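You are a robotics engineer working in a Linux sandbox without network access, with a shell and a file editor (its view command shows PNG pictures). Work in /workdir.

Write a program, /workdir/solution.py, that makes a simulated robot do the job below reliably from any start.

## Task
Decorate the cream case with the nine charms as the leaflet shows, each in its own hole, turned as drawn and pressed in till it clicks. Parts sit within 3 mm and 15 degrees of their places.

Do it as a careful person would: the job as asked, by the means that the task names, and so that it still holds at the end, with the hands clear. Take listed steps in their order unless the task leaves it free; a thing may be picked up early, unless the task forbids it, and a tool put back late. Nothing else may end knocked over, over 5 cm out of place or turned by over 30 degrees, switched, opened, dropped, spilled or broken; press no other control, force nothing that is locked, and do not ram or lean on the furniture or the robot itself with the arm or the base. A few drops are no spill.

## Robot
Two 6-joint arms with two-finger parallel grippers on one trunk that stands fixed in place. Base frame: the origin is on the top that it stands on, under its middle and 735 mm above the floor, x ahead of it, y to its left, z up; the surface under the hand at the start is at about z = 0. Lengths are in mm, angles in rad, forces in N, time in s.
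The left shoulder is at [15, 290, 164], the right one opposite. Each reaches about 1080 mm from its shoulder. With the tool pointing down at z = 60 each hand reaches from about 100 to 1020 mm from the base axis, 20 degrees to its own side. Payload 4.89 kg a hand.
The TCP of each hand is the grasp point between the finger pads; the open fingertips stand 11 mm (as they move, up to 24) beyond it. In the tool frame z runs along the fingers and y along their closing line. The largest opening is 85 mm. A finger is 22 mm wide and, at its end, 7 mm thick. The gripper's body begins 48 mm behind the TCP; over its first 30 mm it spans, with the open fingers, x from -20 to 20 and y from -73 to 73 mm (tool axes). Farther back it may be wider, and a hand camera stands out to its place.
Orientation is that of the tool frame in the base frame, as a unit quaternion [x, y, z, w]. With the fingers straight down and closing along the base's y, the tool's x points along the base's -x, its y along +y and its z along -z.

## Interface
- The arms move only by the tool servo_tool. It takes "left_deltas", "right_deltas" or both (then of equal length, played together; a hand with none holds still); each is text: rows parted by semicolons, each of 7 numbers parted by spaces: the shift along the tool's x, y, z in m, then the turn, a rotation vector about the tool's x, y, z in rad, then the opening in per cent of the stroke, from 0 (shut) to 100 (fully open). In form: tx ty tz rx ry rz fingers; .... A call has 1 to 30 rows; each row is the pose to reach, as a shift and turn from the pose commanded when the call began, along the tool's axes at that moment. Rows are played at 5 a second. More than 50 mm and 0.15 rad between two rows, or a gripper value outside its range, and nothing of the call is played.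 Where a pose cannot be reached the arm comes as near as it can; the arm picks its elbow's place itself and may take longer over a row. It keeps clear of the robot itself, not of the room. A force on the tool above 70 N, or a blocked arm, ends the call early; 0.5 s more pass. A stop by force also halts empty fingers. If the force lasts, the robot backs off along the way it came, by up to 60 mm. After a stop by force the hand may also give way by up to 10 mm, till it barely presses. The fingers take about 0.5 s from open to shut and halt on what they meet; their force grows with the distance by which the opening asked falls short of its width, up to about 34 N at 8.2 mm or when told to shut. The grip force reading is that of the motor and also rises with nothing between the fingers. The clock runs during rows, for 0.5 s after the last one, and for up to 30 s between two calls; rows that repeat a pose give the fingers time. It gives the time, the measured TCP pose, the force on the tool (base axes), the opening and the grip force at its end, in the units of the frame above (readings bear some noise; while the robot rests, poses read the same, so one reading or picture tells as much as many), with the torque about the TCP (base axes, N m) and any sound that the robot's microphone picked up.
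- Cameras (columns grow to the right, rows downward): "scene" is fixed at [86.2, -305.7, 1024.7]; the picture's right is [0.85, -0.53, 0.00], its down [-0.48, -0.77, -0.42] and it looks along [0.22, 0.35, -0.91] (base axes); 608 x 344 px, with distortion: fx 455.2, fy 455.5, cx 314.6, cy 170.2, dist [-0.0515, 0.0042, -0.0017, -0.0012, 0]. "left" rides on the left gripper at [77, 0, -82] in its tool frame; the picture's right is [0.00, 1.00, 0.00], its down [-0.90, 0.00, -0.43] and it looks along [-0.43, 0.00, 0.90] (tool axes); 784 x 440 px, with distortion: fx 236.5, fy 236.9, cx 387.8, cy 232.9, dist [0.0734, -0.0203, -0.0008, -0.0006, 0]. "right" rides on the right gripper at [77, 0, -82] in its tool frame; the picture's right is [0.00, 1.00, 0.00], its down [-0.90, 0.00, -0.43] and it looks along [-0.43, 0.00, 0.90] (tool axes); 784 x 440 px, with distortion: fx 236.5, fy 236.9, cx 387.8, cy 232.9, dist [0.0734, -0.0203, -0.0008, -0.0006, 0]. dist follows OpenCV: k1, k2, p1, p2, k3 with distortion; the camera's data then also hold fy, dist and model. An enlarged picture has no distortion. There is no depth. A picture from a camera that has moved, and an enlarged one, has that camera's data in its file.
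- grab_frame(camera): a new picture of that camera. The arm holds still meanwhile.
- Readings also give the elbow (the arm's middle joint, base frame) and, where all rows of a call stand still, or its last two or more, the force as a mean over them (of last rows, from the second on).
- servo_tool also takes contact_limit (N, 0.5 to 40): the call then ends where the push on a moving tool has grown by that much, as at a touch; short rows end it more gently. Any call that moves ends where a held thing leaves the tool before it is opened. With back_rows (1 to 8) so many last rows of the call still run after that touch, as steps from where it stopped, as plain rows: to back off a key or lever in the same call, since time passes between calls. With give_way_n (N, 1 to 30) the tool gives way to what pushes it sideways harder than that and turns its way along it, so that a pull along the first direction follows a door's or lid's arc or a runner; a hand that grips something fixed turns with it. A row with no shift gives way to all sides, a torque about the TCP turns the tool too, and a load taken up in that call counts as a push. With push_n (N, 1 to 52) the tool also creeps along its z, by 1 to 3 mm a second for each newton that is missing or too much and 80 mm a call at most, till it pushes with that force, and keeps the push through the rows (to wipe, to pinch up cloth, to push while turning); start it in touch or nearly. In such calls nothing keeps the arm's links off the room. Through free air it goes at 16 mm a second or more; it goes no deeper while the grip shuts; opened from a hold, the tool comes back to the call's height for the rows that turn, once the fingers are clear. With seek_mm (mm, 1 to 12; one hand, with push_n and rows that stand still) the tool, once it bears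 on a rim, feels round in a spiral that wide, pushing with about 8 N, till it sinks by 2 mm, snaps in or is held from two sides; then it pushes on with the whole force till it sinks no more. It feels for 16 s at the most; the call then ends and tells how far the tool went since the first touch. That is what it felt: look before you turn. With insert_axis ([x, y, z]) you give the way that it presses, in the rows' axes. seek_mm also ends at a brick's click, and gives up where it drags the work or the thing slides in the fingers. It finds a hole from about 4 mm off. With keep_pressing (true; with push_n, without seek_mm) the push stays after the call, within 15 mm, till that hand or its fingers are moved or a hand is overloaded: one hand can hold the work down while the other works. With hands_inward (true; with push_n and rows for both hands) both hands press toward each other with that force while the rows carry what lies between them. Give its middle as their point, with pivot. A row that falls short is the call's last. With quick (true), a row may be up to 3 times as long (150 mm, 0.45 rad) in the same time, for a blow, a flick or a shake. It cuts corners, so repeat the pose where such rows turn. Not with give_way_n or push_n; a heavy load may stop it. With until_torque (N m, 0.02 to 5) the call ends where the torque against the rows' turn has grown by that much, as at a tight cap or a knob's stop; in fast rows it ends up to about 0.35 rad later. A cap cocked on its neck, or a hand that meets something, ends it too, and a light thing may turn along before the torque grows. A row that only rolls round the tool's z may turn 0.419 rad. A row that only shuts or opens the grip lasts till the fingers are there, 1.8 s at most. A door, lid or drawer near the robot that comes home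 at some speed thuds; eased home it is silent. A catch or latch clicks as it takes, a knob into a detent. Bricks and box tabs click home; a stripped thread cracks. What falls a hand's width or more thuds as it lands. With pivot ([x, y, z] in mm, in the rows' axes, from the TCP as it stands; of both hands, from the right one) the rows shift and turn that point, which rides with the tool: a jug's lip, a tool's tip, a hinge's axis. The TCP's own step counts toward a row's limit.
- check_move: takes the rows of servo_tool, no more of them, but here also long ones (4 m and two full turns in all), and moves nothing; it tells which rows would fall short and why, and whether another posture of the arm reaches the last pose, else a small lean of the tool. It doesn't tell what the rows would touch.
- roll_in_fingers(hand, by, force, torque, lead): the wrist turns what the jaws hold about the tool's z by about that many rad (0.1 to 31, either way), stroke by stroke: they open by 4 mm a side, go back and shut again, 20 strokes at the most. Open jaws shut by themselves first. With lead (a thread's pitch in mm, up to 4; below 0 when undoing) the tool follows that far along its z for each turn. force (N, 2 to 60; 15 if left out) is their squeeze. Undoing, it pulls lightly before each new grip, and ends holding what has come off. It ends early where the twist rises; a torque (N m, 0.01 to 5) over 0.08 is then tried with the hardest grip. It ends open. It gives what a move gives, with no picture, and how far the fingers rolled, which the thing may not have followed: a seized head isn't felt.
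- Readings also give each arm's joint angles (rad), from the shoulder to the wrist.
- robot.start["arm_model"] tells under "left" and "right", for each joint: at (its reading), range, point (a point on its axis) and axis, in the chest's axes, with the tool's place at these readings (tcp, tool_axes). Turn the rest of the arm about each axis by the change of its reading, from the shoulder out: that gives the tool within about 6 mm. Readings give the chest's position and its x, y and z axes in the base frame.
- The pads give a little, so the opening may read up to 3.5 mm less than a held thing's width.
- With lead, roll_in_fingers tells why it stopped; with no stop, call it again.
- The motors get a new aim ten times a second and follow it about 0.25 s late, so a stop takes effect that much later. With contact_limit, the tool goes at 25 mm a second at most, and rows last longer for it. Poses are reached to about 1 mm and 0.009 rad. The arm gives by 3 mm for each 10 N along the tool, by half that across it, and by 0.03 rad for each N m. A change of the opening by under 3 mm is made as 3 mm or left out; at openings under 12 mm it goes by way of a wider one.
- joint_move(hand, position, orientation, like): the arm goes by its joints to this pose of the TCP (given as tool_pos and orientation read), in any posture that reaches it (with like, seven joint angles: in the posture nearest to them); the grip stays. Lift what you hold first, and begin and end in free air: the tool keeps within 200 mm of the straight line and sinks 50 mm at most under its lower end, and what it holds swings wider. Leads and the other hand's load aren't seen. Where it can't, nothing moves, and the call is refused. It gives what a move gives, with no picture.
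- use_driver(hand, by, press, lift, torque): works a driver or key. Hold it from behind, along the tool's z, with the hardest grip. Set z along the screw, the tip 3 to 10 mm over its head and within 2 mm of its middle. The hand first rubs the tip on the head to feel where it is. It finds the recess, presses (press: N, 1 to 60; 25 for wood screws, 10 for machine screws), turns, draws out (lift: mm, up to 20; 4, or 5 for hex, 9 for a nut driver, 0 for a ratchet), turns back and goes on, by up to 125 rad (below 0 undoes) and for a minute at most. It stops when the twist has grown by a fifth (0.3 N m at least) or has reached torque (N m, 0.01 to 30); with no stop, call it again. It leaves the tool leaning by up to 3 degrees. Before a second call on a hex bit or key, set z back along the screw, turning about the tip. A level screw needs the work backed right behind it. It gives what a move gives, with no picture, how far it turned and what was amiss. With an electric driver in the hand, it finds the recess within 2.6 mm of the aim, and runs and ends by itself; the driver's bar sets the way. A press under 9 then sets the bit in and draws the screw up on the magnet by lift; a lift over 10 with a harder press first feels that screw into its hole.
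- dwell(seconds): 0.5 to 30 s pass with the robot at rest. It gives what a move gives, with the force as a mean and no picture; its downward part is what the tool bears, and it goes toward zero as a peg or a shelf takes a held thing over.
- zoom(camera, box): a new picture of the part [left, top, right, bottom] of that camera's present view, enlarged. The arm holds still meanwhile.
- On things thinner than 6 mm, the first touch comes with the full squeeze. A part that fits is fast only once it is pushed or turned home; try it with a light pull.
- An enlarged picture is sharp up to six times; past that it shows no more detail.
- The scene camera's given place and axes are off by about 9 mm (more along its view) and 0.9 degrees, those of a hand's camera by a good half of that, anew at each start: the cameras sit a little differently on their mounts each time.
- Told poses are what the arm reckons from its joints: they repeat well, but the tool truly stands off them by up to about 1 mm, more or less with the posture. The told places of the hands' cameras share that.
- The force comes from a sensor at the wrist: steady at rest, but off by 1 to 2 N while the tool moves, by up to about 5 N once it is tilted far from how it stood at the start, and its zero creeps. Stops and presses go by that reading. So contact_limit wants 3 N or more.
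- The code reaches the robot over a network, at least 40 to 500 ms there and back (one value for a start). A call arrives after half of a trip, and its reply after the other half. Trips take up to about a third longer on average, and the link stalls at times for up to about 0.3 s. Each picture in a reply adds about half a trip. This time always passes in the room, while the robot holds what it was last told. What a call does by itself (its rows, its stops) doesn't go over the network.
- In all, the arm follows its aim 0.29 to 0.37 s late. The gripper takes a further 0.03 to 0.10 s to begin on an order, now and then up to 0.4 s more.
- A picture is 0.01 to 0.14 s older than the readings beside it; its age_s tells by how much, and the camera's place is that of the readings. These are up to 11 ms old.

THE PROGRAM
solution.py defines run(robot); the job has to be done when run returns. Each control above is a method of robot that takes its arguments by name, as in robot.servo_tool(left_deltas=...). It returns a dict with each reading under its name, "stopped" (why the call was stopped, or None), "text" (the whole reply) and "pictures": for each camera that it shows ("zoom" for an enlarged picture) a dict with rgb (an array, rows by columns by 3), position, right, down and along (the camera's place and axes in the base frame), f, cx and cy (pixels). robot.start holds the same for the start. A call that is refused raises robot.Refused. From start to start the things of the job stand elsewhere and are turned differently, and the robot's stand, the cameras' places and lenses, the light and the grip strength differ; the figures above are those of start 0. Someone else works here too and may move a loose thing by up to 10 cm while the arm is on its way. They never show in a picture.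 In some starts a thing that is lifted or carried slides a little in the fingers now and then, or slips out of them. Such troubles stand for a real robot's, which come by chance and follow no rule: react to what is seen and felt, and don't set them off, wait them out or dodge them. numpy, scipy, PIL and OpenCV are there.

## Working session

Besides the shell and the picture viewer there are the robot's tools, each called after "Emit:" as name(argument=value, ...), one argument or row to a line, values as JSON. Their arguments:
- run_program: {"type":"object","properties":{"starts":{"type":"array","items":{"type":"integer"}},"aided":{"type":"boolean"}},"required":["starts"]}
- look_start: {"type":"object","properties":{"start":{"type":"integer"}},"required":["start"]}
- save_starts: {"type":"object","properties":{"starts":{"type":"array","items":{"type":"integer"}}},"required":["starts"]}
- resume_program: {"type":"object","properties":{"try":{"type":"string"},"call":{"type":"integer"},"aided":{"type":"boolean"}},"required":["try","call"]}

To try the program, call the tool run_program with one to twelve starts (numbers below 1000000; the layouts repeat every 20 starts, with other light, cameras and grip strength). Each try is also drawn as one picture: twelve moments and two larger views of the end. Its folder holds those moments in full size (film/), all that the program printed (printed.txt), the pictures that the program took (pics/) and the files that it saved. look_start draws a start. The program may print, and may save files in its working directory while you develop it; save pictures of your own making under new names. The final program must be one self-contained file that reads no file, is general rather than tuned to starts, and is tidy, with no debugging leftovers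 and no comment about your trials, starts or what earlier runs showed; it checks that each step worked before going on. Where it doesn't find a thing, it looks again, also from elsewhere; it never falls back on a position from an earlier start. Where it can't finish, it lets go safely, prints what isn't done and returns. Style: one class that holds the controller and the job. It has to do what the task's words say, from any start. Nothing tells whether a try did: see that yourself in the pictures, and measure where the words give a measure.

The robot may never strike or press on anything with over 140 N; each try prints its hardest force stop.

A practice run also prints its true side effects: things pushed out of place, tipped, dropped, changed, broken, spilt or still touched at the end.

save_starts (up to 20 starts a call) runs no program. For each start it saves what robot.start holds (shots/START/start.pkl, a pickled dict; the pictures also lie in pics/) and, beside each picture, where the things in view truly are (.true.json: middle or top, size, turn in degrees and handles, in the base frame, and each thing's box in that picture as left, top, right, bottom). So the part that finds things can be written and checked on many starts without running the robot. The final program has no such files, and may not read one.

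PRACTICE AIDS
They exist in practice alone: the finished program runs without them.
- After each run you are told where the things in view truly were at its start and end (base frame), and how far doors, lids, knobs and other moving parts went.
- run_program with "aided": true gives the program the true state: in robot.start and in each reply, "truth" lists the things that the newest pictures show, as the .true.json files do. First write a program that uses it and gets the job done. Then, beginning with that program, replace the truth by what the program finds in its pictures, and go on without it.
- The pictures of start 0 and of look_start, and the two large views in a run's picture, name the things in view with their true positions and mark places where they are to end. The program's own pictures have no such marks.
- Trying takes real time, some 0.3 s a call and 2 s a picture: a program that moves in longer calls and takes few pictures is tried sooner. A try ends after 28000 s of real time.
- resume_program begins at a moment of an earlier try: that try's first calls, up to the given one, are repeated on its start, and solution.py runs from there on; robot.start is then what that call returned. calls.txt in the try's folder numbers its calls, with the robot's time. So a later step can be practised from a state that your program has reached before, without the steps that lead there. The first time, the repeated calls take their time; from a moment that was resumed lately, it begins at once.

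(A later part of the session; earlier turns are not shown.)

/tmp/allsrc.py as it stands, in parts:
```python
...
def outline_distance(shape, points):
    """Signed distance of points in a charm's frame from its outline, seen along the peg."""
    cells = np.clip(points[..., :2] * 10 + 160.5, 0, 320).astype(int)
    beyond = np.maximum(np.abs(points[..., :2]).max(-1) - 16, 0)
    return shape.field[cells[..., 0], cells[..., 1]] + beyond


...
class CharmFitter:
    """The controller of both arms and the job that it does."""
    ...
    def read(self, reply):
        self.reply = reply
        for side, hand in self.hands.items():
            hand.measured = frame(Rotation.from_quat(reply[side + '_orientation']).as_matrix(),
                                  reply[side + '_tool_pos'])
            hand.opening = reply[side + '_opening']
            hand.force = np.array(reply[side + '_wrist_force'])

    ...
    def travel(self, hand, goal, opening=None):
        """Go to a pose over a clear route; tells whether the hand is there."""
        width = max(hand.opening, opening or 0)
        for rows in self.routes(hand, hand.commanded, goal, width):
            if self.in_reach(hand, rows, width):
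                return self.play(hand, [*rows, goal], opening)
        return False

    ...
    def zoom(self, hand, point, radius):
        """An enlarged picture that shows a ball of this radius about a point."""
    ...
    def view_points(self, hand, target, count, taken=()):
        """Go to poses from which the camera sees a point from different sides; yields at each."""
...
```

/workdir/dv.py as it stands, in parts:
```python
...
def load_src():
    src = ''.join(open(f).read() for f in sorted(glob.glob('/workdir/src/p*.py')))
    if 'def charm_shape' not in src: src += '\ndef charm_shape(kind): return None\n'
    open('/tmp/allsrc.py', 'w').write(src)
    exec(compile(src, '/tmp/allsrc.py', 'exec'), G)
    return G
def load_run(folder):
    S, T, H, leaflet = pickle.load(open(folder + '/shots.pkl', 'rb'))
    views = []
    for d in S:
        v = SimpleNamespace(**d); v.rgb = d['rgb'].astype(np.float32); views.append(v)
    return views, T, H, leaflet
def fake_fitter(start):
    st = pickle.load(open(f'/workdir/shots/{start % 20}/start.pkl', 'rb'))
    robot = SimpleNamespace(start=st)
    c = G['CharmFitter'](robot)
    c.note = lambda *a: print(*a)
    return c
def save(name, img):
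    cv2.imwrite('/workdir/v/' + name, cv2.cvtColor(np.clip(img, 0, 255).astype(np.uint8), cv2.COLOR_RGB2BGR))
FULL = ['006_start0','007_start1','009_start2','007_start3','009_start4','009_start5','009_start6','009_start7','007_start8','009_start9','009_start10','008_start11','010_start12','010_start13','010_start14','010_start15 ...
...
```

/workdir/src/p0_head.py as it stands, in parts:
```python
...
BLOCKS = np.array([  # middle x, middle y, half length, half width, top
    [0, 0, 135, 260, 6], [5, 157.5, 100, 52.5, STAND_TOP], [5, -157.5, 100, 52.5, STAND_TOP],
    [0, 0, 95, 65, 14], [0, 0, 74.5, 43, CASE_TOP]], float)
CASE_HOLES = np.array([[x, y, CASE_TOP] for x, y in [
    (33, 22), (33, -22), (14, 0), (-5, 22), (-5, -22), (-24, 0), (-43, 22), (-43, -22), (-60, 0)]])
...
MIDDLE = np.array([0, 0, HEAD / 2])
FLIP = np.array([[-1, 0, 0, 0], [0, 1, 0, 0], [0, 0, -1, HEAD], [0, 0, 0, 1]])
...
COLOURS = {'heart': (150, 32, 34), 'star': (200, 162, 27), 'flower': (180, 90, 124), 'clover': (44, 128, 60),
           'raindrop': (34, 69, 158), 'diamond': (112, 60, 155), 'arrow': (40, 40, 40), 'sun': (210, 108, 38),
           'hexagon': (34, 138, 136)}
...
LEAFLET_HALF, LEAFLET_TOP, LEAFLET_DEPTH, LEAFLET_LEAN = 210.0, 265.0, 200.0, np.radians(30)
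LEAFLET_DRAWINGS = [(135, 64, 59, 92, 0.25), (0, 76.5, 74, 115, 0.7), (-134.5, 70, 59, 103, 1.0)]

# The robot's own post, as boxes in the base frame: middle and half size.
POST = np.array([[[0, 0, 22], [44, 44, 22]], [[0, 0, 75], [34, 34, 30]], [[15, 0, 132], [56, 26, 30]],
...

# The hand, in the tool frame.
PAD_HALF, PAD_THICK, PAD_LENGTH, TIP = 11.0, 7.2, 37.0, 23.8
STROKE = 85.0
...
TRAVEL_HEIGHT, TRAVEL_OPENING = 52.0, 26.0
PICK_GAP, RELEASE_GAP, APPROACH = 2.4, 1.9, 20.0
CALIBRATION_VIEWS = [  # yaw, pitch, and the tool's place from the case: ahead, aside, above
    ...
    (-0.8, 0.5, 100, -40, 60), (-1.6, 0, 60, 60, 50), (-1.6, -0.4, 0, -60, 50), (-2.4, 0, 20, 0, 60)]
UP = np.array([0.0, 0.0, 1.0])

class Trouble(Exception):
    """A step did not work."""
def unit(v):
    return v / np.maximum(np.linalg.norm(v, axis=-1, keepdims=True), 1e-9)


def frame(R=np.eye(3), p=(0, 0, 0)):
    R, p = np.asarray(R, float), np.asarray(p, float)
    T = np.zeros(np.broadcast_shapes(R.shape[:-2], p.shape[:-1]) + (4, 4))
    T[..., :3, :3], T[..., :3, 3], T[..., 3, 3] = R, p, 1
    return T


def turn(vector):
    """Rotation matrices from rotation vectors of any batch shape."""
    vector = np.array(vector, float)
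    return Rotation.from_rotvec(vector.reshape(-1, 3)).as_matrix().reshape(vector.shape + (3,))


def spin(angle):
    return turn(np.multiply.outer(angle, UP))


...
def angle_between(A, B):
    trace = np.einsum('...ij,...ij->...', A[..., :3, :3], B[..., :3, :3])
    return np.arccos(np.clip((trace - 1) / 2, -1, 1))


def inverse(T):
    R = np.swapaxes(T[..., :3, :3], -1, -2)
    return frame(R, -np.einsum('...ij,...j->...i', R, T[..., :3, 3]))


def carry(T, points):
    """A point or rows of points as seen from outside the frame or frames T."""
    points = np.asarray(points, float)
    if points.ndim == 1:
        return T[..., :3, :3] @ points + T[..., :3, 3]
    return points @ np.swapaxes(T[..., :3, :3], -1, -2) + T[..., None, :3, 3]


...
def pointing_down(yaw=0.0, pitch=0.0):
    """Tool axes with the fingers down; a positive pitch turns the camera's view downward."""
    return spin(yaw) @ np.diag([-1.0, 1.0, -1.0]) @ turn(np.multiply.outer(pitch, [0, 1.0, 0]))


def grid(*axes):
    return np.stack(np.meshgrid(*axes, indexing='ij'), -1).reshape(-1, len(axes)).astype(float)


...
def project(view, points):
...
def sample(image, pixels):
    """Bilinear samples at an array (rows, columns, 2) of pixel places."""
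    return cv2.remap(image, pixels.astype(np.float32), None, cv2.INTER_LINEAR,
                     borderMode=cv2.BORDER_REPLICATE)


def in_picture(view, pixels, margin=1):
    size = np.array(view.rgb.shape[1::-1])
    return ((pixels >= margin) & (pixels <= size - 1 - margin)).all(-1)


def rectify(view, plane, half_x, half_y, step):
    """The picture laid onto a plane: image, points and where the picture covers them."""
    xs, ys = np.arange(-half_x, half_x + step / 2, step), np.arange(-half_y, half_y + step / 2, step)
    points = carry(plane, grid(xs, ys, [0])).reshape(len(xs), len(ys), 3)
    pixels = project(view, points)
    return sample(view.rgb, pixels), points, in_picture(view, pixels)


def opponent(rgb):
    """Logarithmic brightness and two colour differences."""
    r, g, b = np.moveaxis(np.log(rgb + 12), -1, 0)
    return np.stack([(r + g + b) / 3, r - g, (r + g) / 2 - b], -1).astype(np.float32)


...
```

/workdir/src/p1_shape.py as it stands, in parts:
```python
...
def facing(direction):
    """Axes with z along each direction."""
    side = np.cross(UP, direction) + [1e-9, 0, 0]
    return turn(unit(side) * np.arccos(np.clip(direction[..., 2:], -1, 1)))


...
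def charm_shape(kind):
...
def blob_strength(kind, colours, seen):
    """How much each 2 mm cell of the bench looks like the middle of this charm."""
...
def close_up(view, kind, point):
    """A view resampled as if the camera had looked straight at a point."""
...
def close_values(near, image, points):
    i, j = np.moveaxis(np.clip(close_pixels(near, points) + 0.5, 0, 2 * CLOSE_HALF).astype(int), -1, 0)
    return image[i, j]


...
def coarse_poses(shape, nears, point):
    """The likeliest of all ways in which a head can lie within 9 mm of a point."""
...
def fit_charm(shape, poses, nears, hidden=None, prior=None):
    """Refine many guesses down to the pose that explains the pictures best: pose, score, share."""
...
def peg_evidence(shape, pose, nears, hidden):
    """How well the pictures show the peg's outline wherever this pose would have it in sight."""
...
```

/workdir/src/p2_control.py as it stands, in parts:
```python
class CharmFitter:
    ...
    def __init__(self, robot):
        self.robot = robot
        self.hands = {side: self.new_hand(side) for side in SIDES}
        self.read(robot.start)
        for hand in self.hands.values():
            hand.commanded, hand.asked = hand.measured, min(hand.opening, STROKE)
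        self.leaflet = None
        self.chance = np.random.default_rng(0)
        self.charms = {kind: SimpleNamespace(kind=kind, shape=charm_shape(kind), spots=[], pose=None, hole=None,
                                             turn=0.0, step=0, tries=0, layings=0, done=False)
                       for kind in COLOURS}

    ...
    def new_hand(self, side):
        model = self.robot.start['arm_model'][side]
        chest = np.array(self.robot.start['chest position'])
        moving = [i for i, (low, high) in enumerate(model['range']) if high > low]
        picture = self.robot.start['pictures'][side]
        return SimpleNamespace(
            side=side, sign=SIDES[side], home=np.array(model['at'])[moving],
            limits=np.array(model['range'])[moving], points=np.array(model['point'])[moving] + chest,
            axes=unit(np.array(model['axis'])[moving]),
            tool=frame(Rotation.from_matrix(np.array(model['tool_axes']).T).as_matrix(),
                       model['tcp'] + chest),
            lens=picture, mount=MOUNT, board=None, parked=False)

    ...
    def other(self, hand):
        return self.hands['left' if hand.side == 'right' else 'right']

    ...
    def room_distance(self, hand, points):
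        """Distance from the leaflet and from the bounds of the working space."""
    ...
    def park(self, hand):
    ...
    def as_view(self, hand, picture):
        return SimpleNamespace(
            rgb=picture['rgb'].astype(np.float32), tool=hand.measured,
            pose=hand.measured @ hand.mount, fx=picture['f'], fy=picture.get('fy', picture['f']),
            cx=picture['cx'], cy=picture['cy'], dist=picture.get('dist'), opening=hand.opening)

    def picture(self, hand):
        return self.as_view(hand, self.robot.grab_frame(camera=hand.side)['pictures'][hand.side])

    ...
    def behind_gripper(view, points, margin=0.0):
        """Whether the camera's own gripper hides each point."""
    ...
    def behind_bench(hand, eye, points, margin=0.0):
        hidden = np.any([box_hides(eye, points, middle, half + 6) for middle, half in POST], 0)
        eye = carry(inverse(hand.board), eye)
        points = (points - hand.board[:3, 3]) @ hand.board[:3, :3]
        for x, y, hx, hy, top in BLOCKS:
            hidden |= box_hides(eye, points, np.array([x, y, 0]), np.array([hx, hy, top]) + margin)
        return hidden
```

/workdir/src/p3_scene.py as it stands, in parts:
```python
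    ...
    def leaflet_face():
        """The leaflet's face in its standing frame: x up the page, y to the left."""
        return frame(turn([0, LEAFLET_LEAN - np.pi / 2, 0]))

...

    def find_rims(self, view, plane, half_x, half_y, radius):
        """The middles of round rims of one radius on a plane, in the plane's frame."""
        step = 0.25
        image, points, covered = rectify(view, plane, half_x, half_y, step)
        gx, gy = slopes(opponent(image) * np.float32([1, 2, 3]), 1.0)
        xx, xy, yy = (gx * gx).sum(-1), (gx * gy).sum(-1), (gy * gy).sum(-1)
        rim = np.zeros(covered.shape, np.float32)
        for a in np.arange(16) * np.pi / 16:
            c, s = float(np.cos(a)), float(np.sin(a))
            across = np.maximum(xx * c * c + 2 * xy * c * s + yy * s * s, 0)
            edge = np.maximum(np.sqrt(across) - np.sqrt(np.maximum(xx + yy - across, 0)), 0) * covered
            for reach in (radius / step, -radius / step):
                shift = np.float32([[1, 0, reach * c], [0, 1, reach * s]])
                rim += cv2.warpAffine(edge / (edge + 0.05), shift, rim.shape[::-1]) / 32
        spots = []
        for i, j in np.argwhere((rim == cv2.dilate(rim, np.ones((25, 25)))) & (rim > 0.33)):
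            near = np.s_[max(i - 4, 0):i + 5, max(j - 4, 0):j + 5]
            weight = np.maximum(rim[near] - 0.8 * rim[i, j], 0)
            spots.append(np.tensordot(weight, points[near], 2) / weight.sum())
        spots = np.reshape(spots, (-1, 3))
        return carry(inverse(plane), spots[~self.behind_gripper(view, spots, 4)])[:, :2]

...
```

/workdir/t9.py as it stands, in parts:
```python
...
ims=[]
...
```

View /workdir/v/page.png

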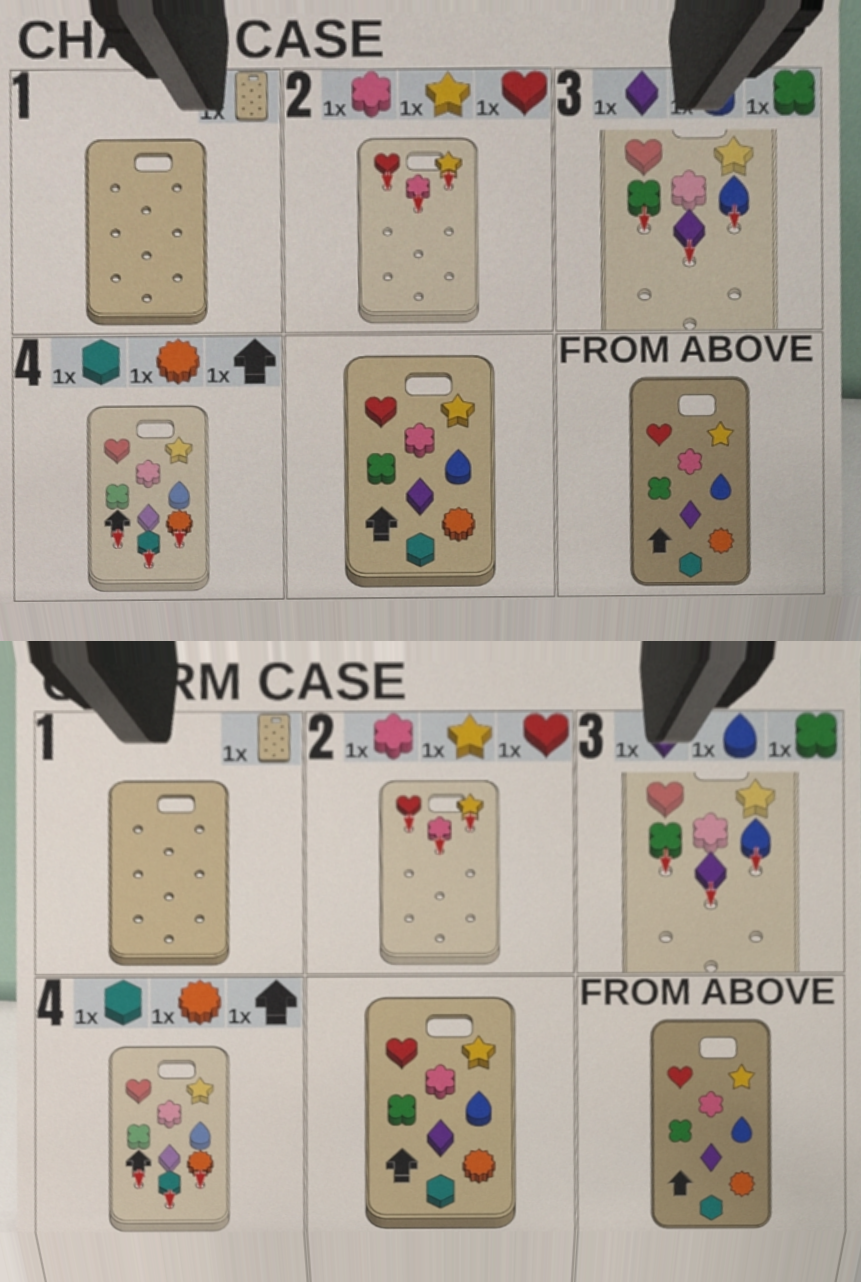

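```bash
cd /workdir && python - <<'E'
s=open('src/p3_scene.py').read()
new='''    def read_plan(self, view, panel):
        """Take each charm's hole and turn from the drawing from above; tells whether all are plain."""
        step = 0.25
        image, points, _ = rectify(view, panel, 66, 44, step)
        colours = opponent(image)
        ground = np.median(colours[130:-130, 100:-100], (0, 1))
        places, turns = [], []
        for charm in self.charms.values():
            angles = np.radians(np.arange(0, 360 / charm.shape.symmetry, 15))
            matches = []
            for angle in angles:
                cells = grid(*[np.arange(-32, 33) * step / LEAFLET_SCALE] * 2, [0]) @ spin(angle)
                inside = np.clip(0.5 - outline_distance(charm.shape, cells), 0, 1).reshape(65, 65, 1)
                drawing = np.float32(inside * (opponent(np.array(COLOURS[charm.kind], float)) - ground))
                matches.append(cv2.matchTemplate(colours, drawing, cv2.TM_CCOEFF_NORMED) + 0.004 * (angle == 0))
            k, i, j = np.unravel_index(np.argmax(matches), np.shape(matches))
            places.append(carry(inverse(panel), points[i + 32, j + 32]))
            turns.append(angles[k])
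        drawn, holes = [(p - np.mean(p, 0))[:, :2] for p in (np.array(places) / LEAFLET_SCALE, CASE_HOLES)]
        apart = np.linalg.norm(drawn[:, None] - holes, axis=-1)
        rows, columns = linear_sum_assignment(apart)
        for charm, hole, angle in zip(self.charms.values(), columns, turns):
            charm.hole, charm.turn = hole, angle
        return apart[rows, columns].max() < 7

    def read_leaflet(self, hand):
        left, up = LEAFLET_DRAWINGS[-1][:2]
        panel = self.leaflet @ self.leaflet_face() @ frame(p=[up, left, 0])
        for back, aside, height in ((70, -30, 250), (60, -90, 230), (70, 20, 250), (40, -60, 290), (90, -120, 210)):
            if (self.travel(hand, self.leaflet @ frame(pointing_down(0, -0.85), [-back, aside, height]), STROKE)
                    and self.read_plan(self.zoom(hand, panel[:3, 3], 70), panel)):
                return
        raise Trouble('the leaflet cannot be read')

    def find_rims('''
s=s.replace("    def find_rims(",new,1)
open('src/p3_scene.py','w').write(s)
s=open('src/p0_head.py').read()
s=s.replace("LEAFLET_DRAWINGS = [(135, 64, 59, 92, 0.25), (0, 76.5, 74, 115, 0.7), (-134.5, 70, 59, 103, 1.0)]\n","LEAFLET_DRAWINGS = [(135, 64, 59, 92, 0.25), (0, 76.5, 74, 115, 0.7), (-134.5, 70, 59, 103, 1.0)]\nLEAFLET_SCALE = 0.69  # of the last drawing, the view from above\n")
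open('src/p0_head.py','w').write(s)
E
cat > t23.py <<'E'
from dv import *
globals().update(load_src())
CAL=pickle.load(open('cal.pkl','rb'))
c=fake_fitter(0); ims=[]
for n in range(20):
    views,T,H,leaflet=load_run('runs/'+FULL[n])
    pv=[v for v in views if v.tag=='page']
    if not pv: print(n,'none'); continue
    v=pv[1]; v.pose=v.tool@CAL[n]['left'][0]
    panel=leaflet@CharmFitter.leaflet_face()@frame(p=[70,-134.5,0])
    t=time.time(); ok=c.read_plan(v,panel)
    print(n,ok,[int(ch.hole) for ch in c.charms.values()],[round(np.degrees(ch.turn)) for ch in c.charms.values()],round(time.time()-t,1))
    ims.append(rectify(v,panel,66,44,0.5)[0][::-1,::-1])
while len(ims)%7: ims.append(ims[0]*0)
save('page.png',np.vstack([np.hstack(ims[i:i+7]) for i in range(0,len(ims),7)]))
E
python t23.py
```

```text
0 True [0, 1, 2, 3, 4, 5, 6, 7, 8] [270, 60, 30, 0, 270, 90, 270, 0, 30] 2.0
1 True [0, 1, 2, 3, 4, 5, 6, 7, 8] [270, 60, 30, 0, 270, 90, 270, 0, 30] 1.9
2 True [0, 1, 2, 3, 4, 5, 6, 7, 8] [270, 60, 30, 0, 270, 90, 270, 0, 30] 1.9
3 True [0, 1, 2, 3, 4, 5, 6, 7, 8] [270, 60, 30, 0, 270, 90, 270, 0, 30] 1.9
4 True [0, 1, 2, 3, 4, 5, 6, 7, 8] [270, 60, 30, 0, 270, 90, 270, 0, 30] 2.0
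5 True [0, 1, 2, 3, 4, 5, 6, 7, 8] [270, 60, 30, 0, 270, 90, 270, 0, 30] 1.9
6 True [0, 1, 2, 3, 4, 5, 6, 7, 8] [270, 60, 30, 0, 270, 90, 270, 0, 30] 1.9
7 True [0, 1, 2, 3, 4, 5, 6, 7, 8] [270, 60, 30, 0, 270, 90, 270, 0, 30] 1.9
8 True [0, 1, 2, 3, 4, 5, 6, 7, 8] [270, 60, 30, 0, 270, 90, 270, 0, 30] 1.8
9 True [0, 1, 2, 3, 4, 5, 6, 7, 8] [270, 60, 30, 0, 270, 90, 270, 0, 30] 1.8
10 True [0, 1, 2, 3, 4, 5, 6, 7, 8] [270, 60, 30, 0, 270, 90, 270, 0, 30] 1.9
11 True [0, 1, 2, 3, 4, 5, 6, 7, 8] [270, 60, 30, 0, 270, 90, 270, 0, 30] 1.8
12 True [0, 1, 2, 3, 4, 5, 6, 7, 8] [270, 60, 30, 0, 270, 90, 270, 0, 30] 1.8
13 True [0, 1, 2, 3, 4, 5, 6, 7, 8] [270, 60, 30, 0, 270, 90, 270, 0, 30] 1.8
14 True [0, 1, 2, 3, 4, 5, 6, 7, 8] [270, 60, 30, 0, 270, 90, 270, 0, 30] 1.8
15 True [0, 1, 2, 3, 4, 5, 6, 7, 8] [270, 60, 30, 0, 270, 90, 270, 0, 30] 1.7
16 True [0, 1, 2, 3, 4, 5, 6, 7, 8] [270, 60, 30, 0, 270, 90, 270, 0, 30] 1.7
17 True [0, 1, 2, 3, 4, 5, 6, 7, 8] [270, 60, 30, 0, 270, 90, 270, 0, 30] 1.7
18 True [0, 1, 2, 3, 4, 5, 6, 7, 8] [270, 60, 30, 0, 270, 90, 270, 0, 30] 1.7
19 True [0, 1, 2, 3, 4, 5, 6, 7, 8] [270, 60, 30, 0, 270, 90, 270, 0, 30] 1.7
```

View /workdir/v/page.png

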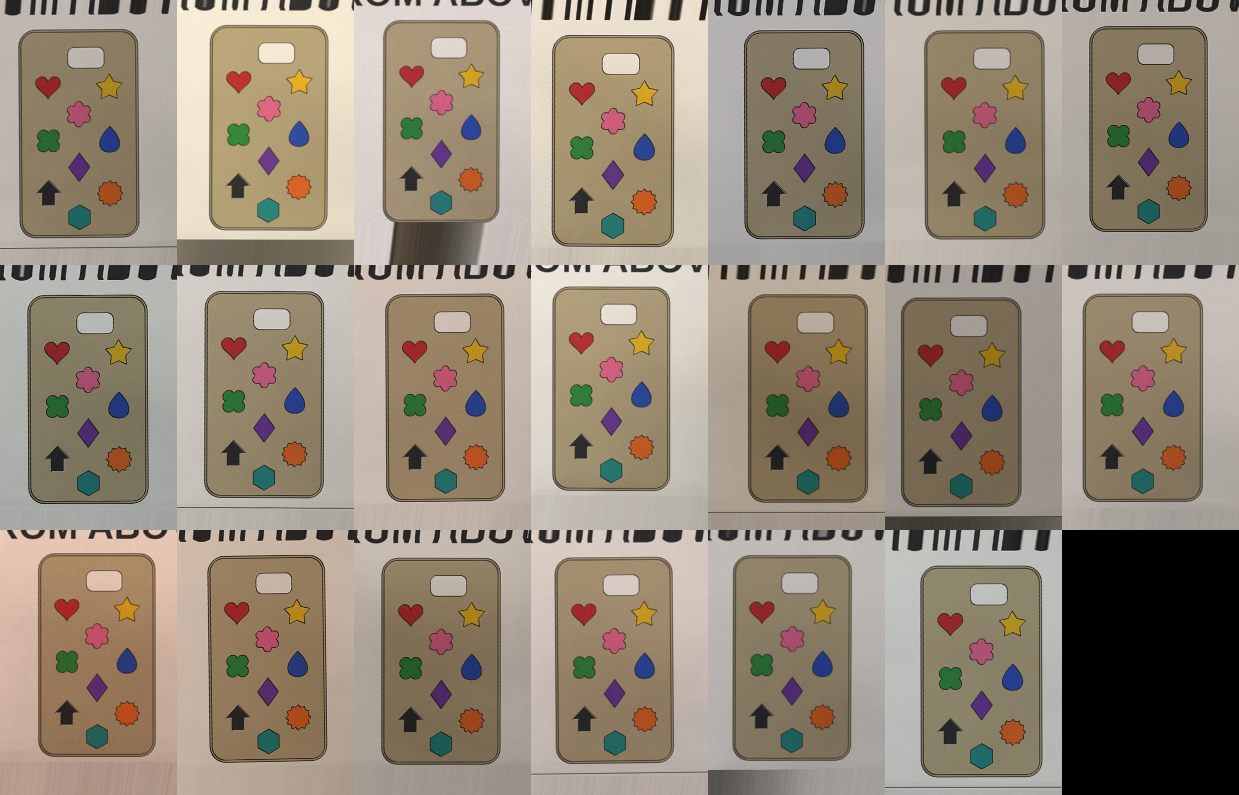

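```bash
cd /workdir && sed -i 's/\* 2, \[0\]) @ spin(angle)$/* 2, [0]) @ spin(angle - np.pi \/ 2)/' src/p3_scene.py && python t23.py | awk '{$NF="";$1="";print}' | sort | uniq -c; grep -n "heard" -r runs/00[1-5]*/printed.txt runs/00[1-5]*/log.txt 2>/dev/null | head -5; ls runs | head -12; ls runs/013_start15; head -20 runs/013_start15/calls.txt | cut -c1-200
```

```text
     20  True [0, 1, 2, 3, 4, 5, 6, 7, 8] [0, 0, 0, 0, 0, 0, 0, 0, 0] 
runs/004_start1/printed.txt:20:push t 71.0 pos [280.2, 5.2, 58.2] cmd [280.1, 5.7, 53.6] F [-1.9, 1.3, 13.7] open 15.6 grip 32.9 ['heard: snap']
002_start0
003_start1
003_start3
004_start1
005_start1
006_start0
007_start1
007_start10
007_start2
007_start3
007_start4
007_start5
calls.txt
film
film.png
log.txt
pics
printed.txt
shots.pkl
solution.py
1 5.0 s servo_tool
2 6.6 s servo_tool
3 6.8 s check_move
4 8.2 s servo_tool
5 8.4 s check_move
6 9.8 s servo_tool
7 10.1 s grab_frame
8 10.6 s check_move
9 12.7 s servo_tool
10 12.9 s grab_frame
11 13.5 s check_move
12 15.7 s servo_tool
13 15.9 s zoom
14 16.3 s check_move
15 18.3 s servo_tool
16 18.5 s zoom
17 18.9 s check_move
18 20.9 s servo_tool
19 21.1 s zoom
20 21.5 s check_move
```

```bash
cd /workdir && cat > src/p4_find.py <<'E'

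    # ---------------------------------------------------------------- finding charms

    def survey(self, hand):
        """Picture a hand's side of the bench from above, from other places each time."""
        self.park(self.other(hand))
        spread, hand.views = 1.0 if hand.views else 0.0, []
        for x, y in SURVEY_PLACES:
            dx, dy, dz, yaw = spread * self.chance.uniform(-1, 1, 4) * [35, 35, 25, 0.5]
            place = carry(hand.board, [x + dx, y * hand.sign + dy, 230 + dz])
            if self.travel(hand, frame(pointing_down(yaw, 0.3), place), STROKE):
                hand.views.append(self.picture(hand))

    def list_spots(self):
        """Note for each loose charm where the surveys suggest that it lies, the likeliest place first."""
        xs, ys = np.arange(-290, 300, 2.0), np.arange(-470, 471, 2.0)
        cells = grid(xs, ys, [7]).reshape(len(xs), len(ys), 3)
        for x, y, hx, hy, top in BLOCKS:
            cells[(np.abs(cells[..., 0] - x) < hx) & (np.abs(cells[..., 1] - y) < hy), 2] = top + 7
        loose = [charm for charm in self.charms.values() if not charm.done]
        totals, count = np.zeros((len(loose), len(xs), len(ys))), 0
        for hand in self.hands.values():
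            points = carry(hand.board, cells)
            free = np.hypot(points[..., 0] - ARM_FOOT[0], np.abs(points[..., 1]) - ARM_FOOT[1]) > ARM_FOOT[2]
            for view in hand.views:
                eye, pixels = view.pose[:3, 3], project(view, points)
                seen = free & in_picture(view, pixels, 4) & (unit(eye - points)[..., 2] > 0.6)
                near = points[seen]
                seen[seen] = ~(self.behind_gripper(view, near, 7) | self.behind_bench(hand, eye, near)) & np.all(
                    [self.room_distance(hand, near + share * (eye - near)) > 2 for share in (0, 0.1, 0.2, 0.4)], 0)
                colours = opponent(sample(view.rgb, pixels))
                colours[..., 1:] -= np.median(colours[seen], 0)[1:]
                count = count + seen
                for charm, total in zip(loose, totals):
                    total += cv2.dilate(blob_strength(charm.kind, colours, seen), np.ones((3, 3))) * seen
        for charm in self.charms.values():
            if charm.done:
                totals[:, np.linalg.norm(cells - CASE_HOLES[charm.hole], axis=-1) < 14] = 0
        for charm, total in zip(loose, totals):
            strength = cv2.GaussianBlur(total / (count + 0.4), (0, 0), 1.2)
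            peaks = (strength == cv2.dilate(strength, np.ones((17, 17)))) & (strength > 0.08)
            charm.spots, charm.pose = list(cells[peaks][np.argsort(-strength[peaks])[:5]]), None

    def hands_for(self, spot):
        """Both hands, the one on the side of a spot on the board first."""
        return sorted(self.hands.values(), key=lambda hand: -hand.sign * carry(hand.board, spot)[1])

    def hider(self, hand):
        return lambda view, points: (self.behind_gripper(view, points, 0.3)
                                     | self.behind_bench(hand, view.pose[:3, 3], points, -0.5))

    def examine(self, charm, spot):
        """Fit a charm's pose to close pictures of a spot; tells whether it is surely there."""
        shape = charm.shape
        for hand in self.hands_for(spot):
            self.park(self.other(hand))
            point, hidden, views = carry(hand.board, spot), self.hider(hand), []
            for _ in self.view_points(hand, point.copy(), 5):
                views.append(self.zoom(hand, point, 24))
                if len(views) < 3:
                    continue
                for _ in range(2):
                    nears = [close_up(view, charm.kind, point) for view in views]
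                    pose, _, share = fit_charm(shape, coarse_poses(shape, nears, point), nears, hidden)
                    if np.linalg.norm(carry(pose, MIDDLE) - point) < 7:
                        break
                    point = carry(pose, MIDDLE)
                if share < 0.4 or nearest_colour(pose, nears) != charm.kind:
                    return False
                peg = peg_evidence(shape, pose, nears, hidden) - peg_evidence(shape, pose @ FLIP, nears, hidden)
                if share > (0.72 if len(views) < 5 else 0.62) and abs(peg) > 2.5:
                    charm.pose = inverse(hand.board) @ (pose if peg > 0 else pose @ FLIP)
                    charm.spots = [carry(charm.pose, MIDDLE)]
                    return True
        return False

    def locate(self, charm):
        """Find how a charm lies: where it is thought to be, else after looking round again."""
        charm.pose = None
        for attempt in range(5):
            if attempt:
                for hand in sorted(self.hands.values(), key=lambda each: each.parked):
                    self.survey(hand)
                self.list_spots()
            if any(self.examine(charm, spot) for spot in charm.spots[:attempt + 1]):
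                break
        else:
            raise Trouble('it is not to be seen')
        for each in self.charms.values():
            if each.pose is None and each.spots and np.linalg.norm(each.spots[0] - charm.spots[0]) < 42:
                self.examine(each, each.spots[0])

    def glance(self, hand, charm, expected, stiffness):
        """Fit a charm to one new picture, near the pose that is expected; None if it is not there."""
        middle = carry(expected, MIDDLE)
        near = close_up(self.zoom(hand, middle, 22), charm.kind, middle)
        i, j, pitch, yaw = grid([0, -3, 3], [0, -3, 3], *[[0, -0.25, 0.25, -0.5, 0.5]] * 2).T
        R = turn(pitch[:, None] * hand.measured[:3, 1]) @ expected[:3, :3] @ spin(yaw)
        guesses = frame(R, middle + np.c_[i, j] @ near.pose[:3, :2].T - R @ MIDDLE)
        prior = expected, np.diag(np.repeat(stiffness, 3))
        pose, _, share = fit_charm(charm.shape, guesses, [near], self.hider(hand), prior)
        return nearest_twin(charm.shape, pose, expected) if share > 0.55 else None
E
cat >> src/p1_shape.py <<'E'


def nearest_colour(pose, nears):
    """The kind of charm whose colour is most like that of the head at this pose."""
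    inner = carry(pose, MIDDLE + grid(*[[-1.5, 0, 1.5]] * 3))
    seen = np.median(np.vstack([close_values(near, near.colours, inner) for near in nears]), 0)

    def difference(kind):
        own = opponent(np.array(COLOURS[kind], float))
        return np.hypot(0.2 * (seen[0] - own[0]), min(np.linalg.norm(seen[1:] - k * own[1:]) for k in (0.7, 0.85, 1, 1.15)))

    return min(COLOURS, key=difference)


def nearest_twin(shape, pose, other):
    """Of the poses that are alike by the head's symmetry, the one turned least from another."""
    twins = pose @ frame(spin(np.arange(shape.symmetry) * 2 * np.pi / shape.symmetry))
    return twins[angle_between(twins, other).argmin()]
E
python - <<'E'
s=open('/workdir/src/p0_head.py').read()
s=s.replace("UP = np.array","SURVEY_PLACES = [(130, 90), (110, 250), (-10, 230), (10, 60)]\nUP = np.array")
s=s.replace("\n# The hand, in","ARM_FOOT = (60.0, 420.0, 115.0)  # x, y to either side and radius of what the arms hide of the table\n\n# The hand, in")
s=s.replace("PICK_GAP, RELEASE_GAP, APPROACH = 2.4, 1.9, 20.0","PICK_GAP, RELEASE_GAP, APPROACH, HOVER = 2.4, 1.9, 20.0, 16.0\nGIVE = np.array([0.18, 0.18, 0.37])  # mm that the arm yields to each newton")
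open('/workdir/src/p0_head.py','w').write(s)
s=open('/workdir/src/p2_control.py').read()
s=s.replace("board=None, parked=False)","board=None, parked=False, views=[])").replace("turn=0.0, step=0, tries","turn=0.0, tries")
open('/workdir/src/p2_control.py','w').write(s)
E
cat > t24.py <<'E'
from dv import *
globals().update(load_src())
D=pickle.load(open('set.pkl','rb')); R=pickle.load(open('fits.pkl','rb'))
print(D[0].keys(), R[0].keys())
rows={}
for e,r in zip(D,R):
    if r['share']<0.7: continue
    p=carry(r['pose'],MIDDLE); nears=[]
    for d in e['views']:
        v=as_view(d); near=SimpleNamespace(pose=frame(facing(unit(p-v.pose[:3,3])),v.pose[:3,3]),focal=8*np.linalg.norm(p-v.pose[:3,3]))
        near.colours=opponent(rectify(v,frame(near.pose[:3,:3],p),22,22,1/8)[0]); nears.append(near)
    k=nearest_colour(r['pose'],nears)
    inner=carry(r['pose'], MIDDLE + grid(*[[-1.5, 0, 1.5]] * 3))
    seen=np.median(np.vstack([close_values(near, near.colours, inner) for near in nears]), 0)
    rows.setdefault(e['kind'],[]).append(seen)
    if k!=e['kind']: print(e['start'],e['kind'],k,seen)
for k,v in rows.items():
    v=np.array(v); print(k,opponent(np.array(COLOURS[k],float)).round(2),v.min(0).round(2),v.max(0).round(2))
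E
python t24.py
```

```text
dict_keys(['start', 'kind', 'side', 'board', 'views', 'truth']) dict_keys(['i', 'pose', 'score', 'share', 'err', 'blob', 'off'])
2 sun flower [5.075886   0.31876755 0.2834673 ]
5 star sun [5.2143555  0.15395212 0.75818825]
12 clover arrow [ 4.635021   -0.2063365   0.10737991]
12 sun flower [4.5495486  0.37690353 0.38654542]
13 sun flower [5.214008   0.28708267 0.24407911]
16 clover arrow [ 4.781923   -0.18275785  0.13761568]
heart [4.23 1.3  0.61] [4.07 0.76 0.43] [4.53 1.33 0.63]
star [4.73 0.2  1.59] [4.4  0.14 0.76] [5.21 0.31 2.05]
flower [4.93 0.63 0.03] [ 4.66  0.32 -0.03] [5.33 0.75 0.12]
clover [ 4.41 -0.92  0.21] [ 4.14 -0.98  0.11] [ 4.91 -0.18  0.27]
raindrop [ 4.45 -0.57 -1.02] [ 4.15 -0.61 -1.08] [ 4.74 -0.23 -0.53]
diamond [ 4.74  0.54 -0.57] [ 4.5   0.24 -0.67] [ 5.03  0.62 -0.34]
arrow [3.95 0.   0.  ] [ 3.63 -0.09 -0.07] [4.64 0.08 0.11]
sun [4.7  0.62 1.18] [4.31 0.29 0.24] [5.21 0.71 1.43]
hexagon [ 4.61 -1.18 -0.58] [ 4.53 -1.54 -0.79] [ 5.09 -0.42 -0.24]
```

```bash
cd /workdir && python - <<'E'
s=open('/workdir/src/p1_shape.py').read()
old=s[s.index("def nearest_colour"):s.index("def nearest_twin")]
new='''def nearest_colour(pose, nears):
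    """The kind of charm whose colour is most like that of the head at this pose, glare left aside."""
    inner = carry(pose, MIDDLE + grid(*[[-3, -1, 1, 3]] * 3))
    seen = np.vstack([close_values(near, near.colours, inner)[:, 1:] for near in nears])
    seen = np.median(seen[np.argsort(-np.linalg.norm(seen, axis=1))[:len(seen) // 3]], 0)
    fading = np.linspace(0.6, 1.2, 7)[:, None]
    return min(COLOURS, key=lambda kind: np.linalg.norm(
        seen - fading * opponent(np.array(COLOURS[kind], float))[1:], axis=1).min())


'''
open('/workdir/src/p1_shape.py','w').write(s.replace(old,new))
E
python t24.py | head -12
cat > t25.py <<'E'
from dv import *
globals().update(load_src())
from multiprocessing import Pool
D=pickle.load(open('set.pkl','rb')); R=pickle.load(open('fits.pkl','rb'))
S={k:charm_shape(k) for k in COLOURS}
ALT=dict(heart=['flower','sun'],flower=['heart','sun','diamond'],sun=['heart','star','flower'],star=['sun'],diamond=['raindrop','flower'],raindrop=['diamond','hexagon','arrow'],clover=['hexagon','arrow'],hexagon=['clover'],arrow=[])
def job(i):
    e,r=D[i],R[i]; out=[]
    if r['share']<0.7: return out
    p=carry(r['pose'],MIDDLE)
    for k in ALT[e['kind']]:
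        nears=[close_up(as_view(d),k,p) for d in e['views']]
        out.append((e['kind'],k,fit_charm(S[k],coarse_poses(S[k],nears,p),nears)[2]))
    return out
with Pool(2) as p: res=sum(p.map(job,range(0,len(D),2)),[])
T={}
for a,b,s in res: T.setdefault((a,b),[]).append(s)
for k,v in T.items(): print(k,np.round(np.max(v),2),np.round(np.median(v),2))
E
export OMP_NUM_THREADS=1 OPENBLAS_NUM_THREADS=1; time python t25.py
```

```text
dict_keys(['start', 'kind', 'side', 'board', 'views', 'truth']) dict_keys(['i', 'pose', 'score', 'share', 'err', 'blob', 'off'])
3 sun star [4.969212  0.5000577 1.1020474]
6 sun star [4.3100867 0.6518984 1.4338183]
7 sun star [4.5805364 0.5912328 1.1873546]
19 sun star [4.6433487 0.6067591 1.2627516]
heart [4.23 1.3  0.61] [4.07 0.76 0.43] [4.53 1.33 0.63]
star [4.73 0.2  1.59] [4.4  0.14 0.76] [5.21 0.31 2.05]
flower [4.93 0.63 0.03] [ 4.66  0.32 -0.03] [5.33 0.75 0.12]
clover [ 4.41 -0.92  0.21] [ 4.14 -0.98  0.11] [ 4.91 -0.18  0.27]
raindrop [ 4.45 -0.57 -1.02] [ 4.15 -0.61 -1.08] [ 4.74 -0.23 -0.53]
diamond [ 4.74  0.54 -0.57] [ 4.5   0.24 -0.67] [ 5.03  0.62 -0.34]
arrow [3.95 0.   0.  ] [ 3.63 -0.09 -0.07] [4.64 0.08 0.11]
('heart', 'flower') 0.65 0.52
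('heart', 'sun') 0.65 0.39
('flower', 'heart') 0.67 0.4
('flower', 'sun') 0.3 0.13
('flower', 'diamond') 0.42 0.21
('raindrop', 'diamond') 0.4 0.21
('raindrop', 'hexagon') 0.45 0.36
('raindrop', 'arrow') 0.64 0.5
('hexagon', 'clover') 0.6 0.5
('star', 'sun') 0.53 0.34
('clover', 'hexagon') 0.45 0.37
('clover', 'arrow') 0.64 0.55
('diamond', 'raindrop') 0.32 0.24
('diamond', 'flower') 0.34 0.18
('sun', 'heart') 0.51 0.4
('sun', 'star') 0.43 0.39
('sun', 'flower') 0.38 0.26
real	0m55.435s
user	1m38.763s
sys	0m4.417s
```

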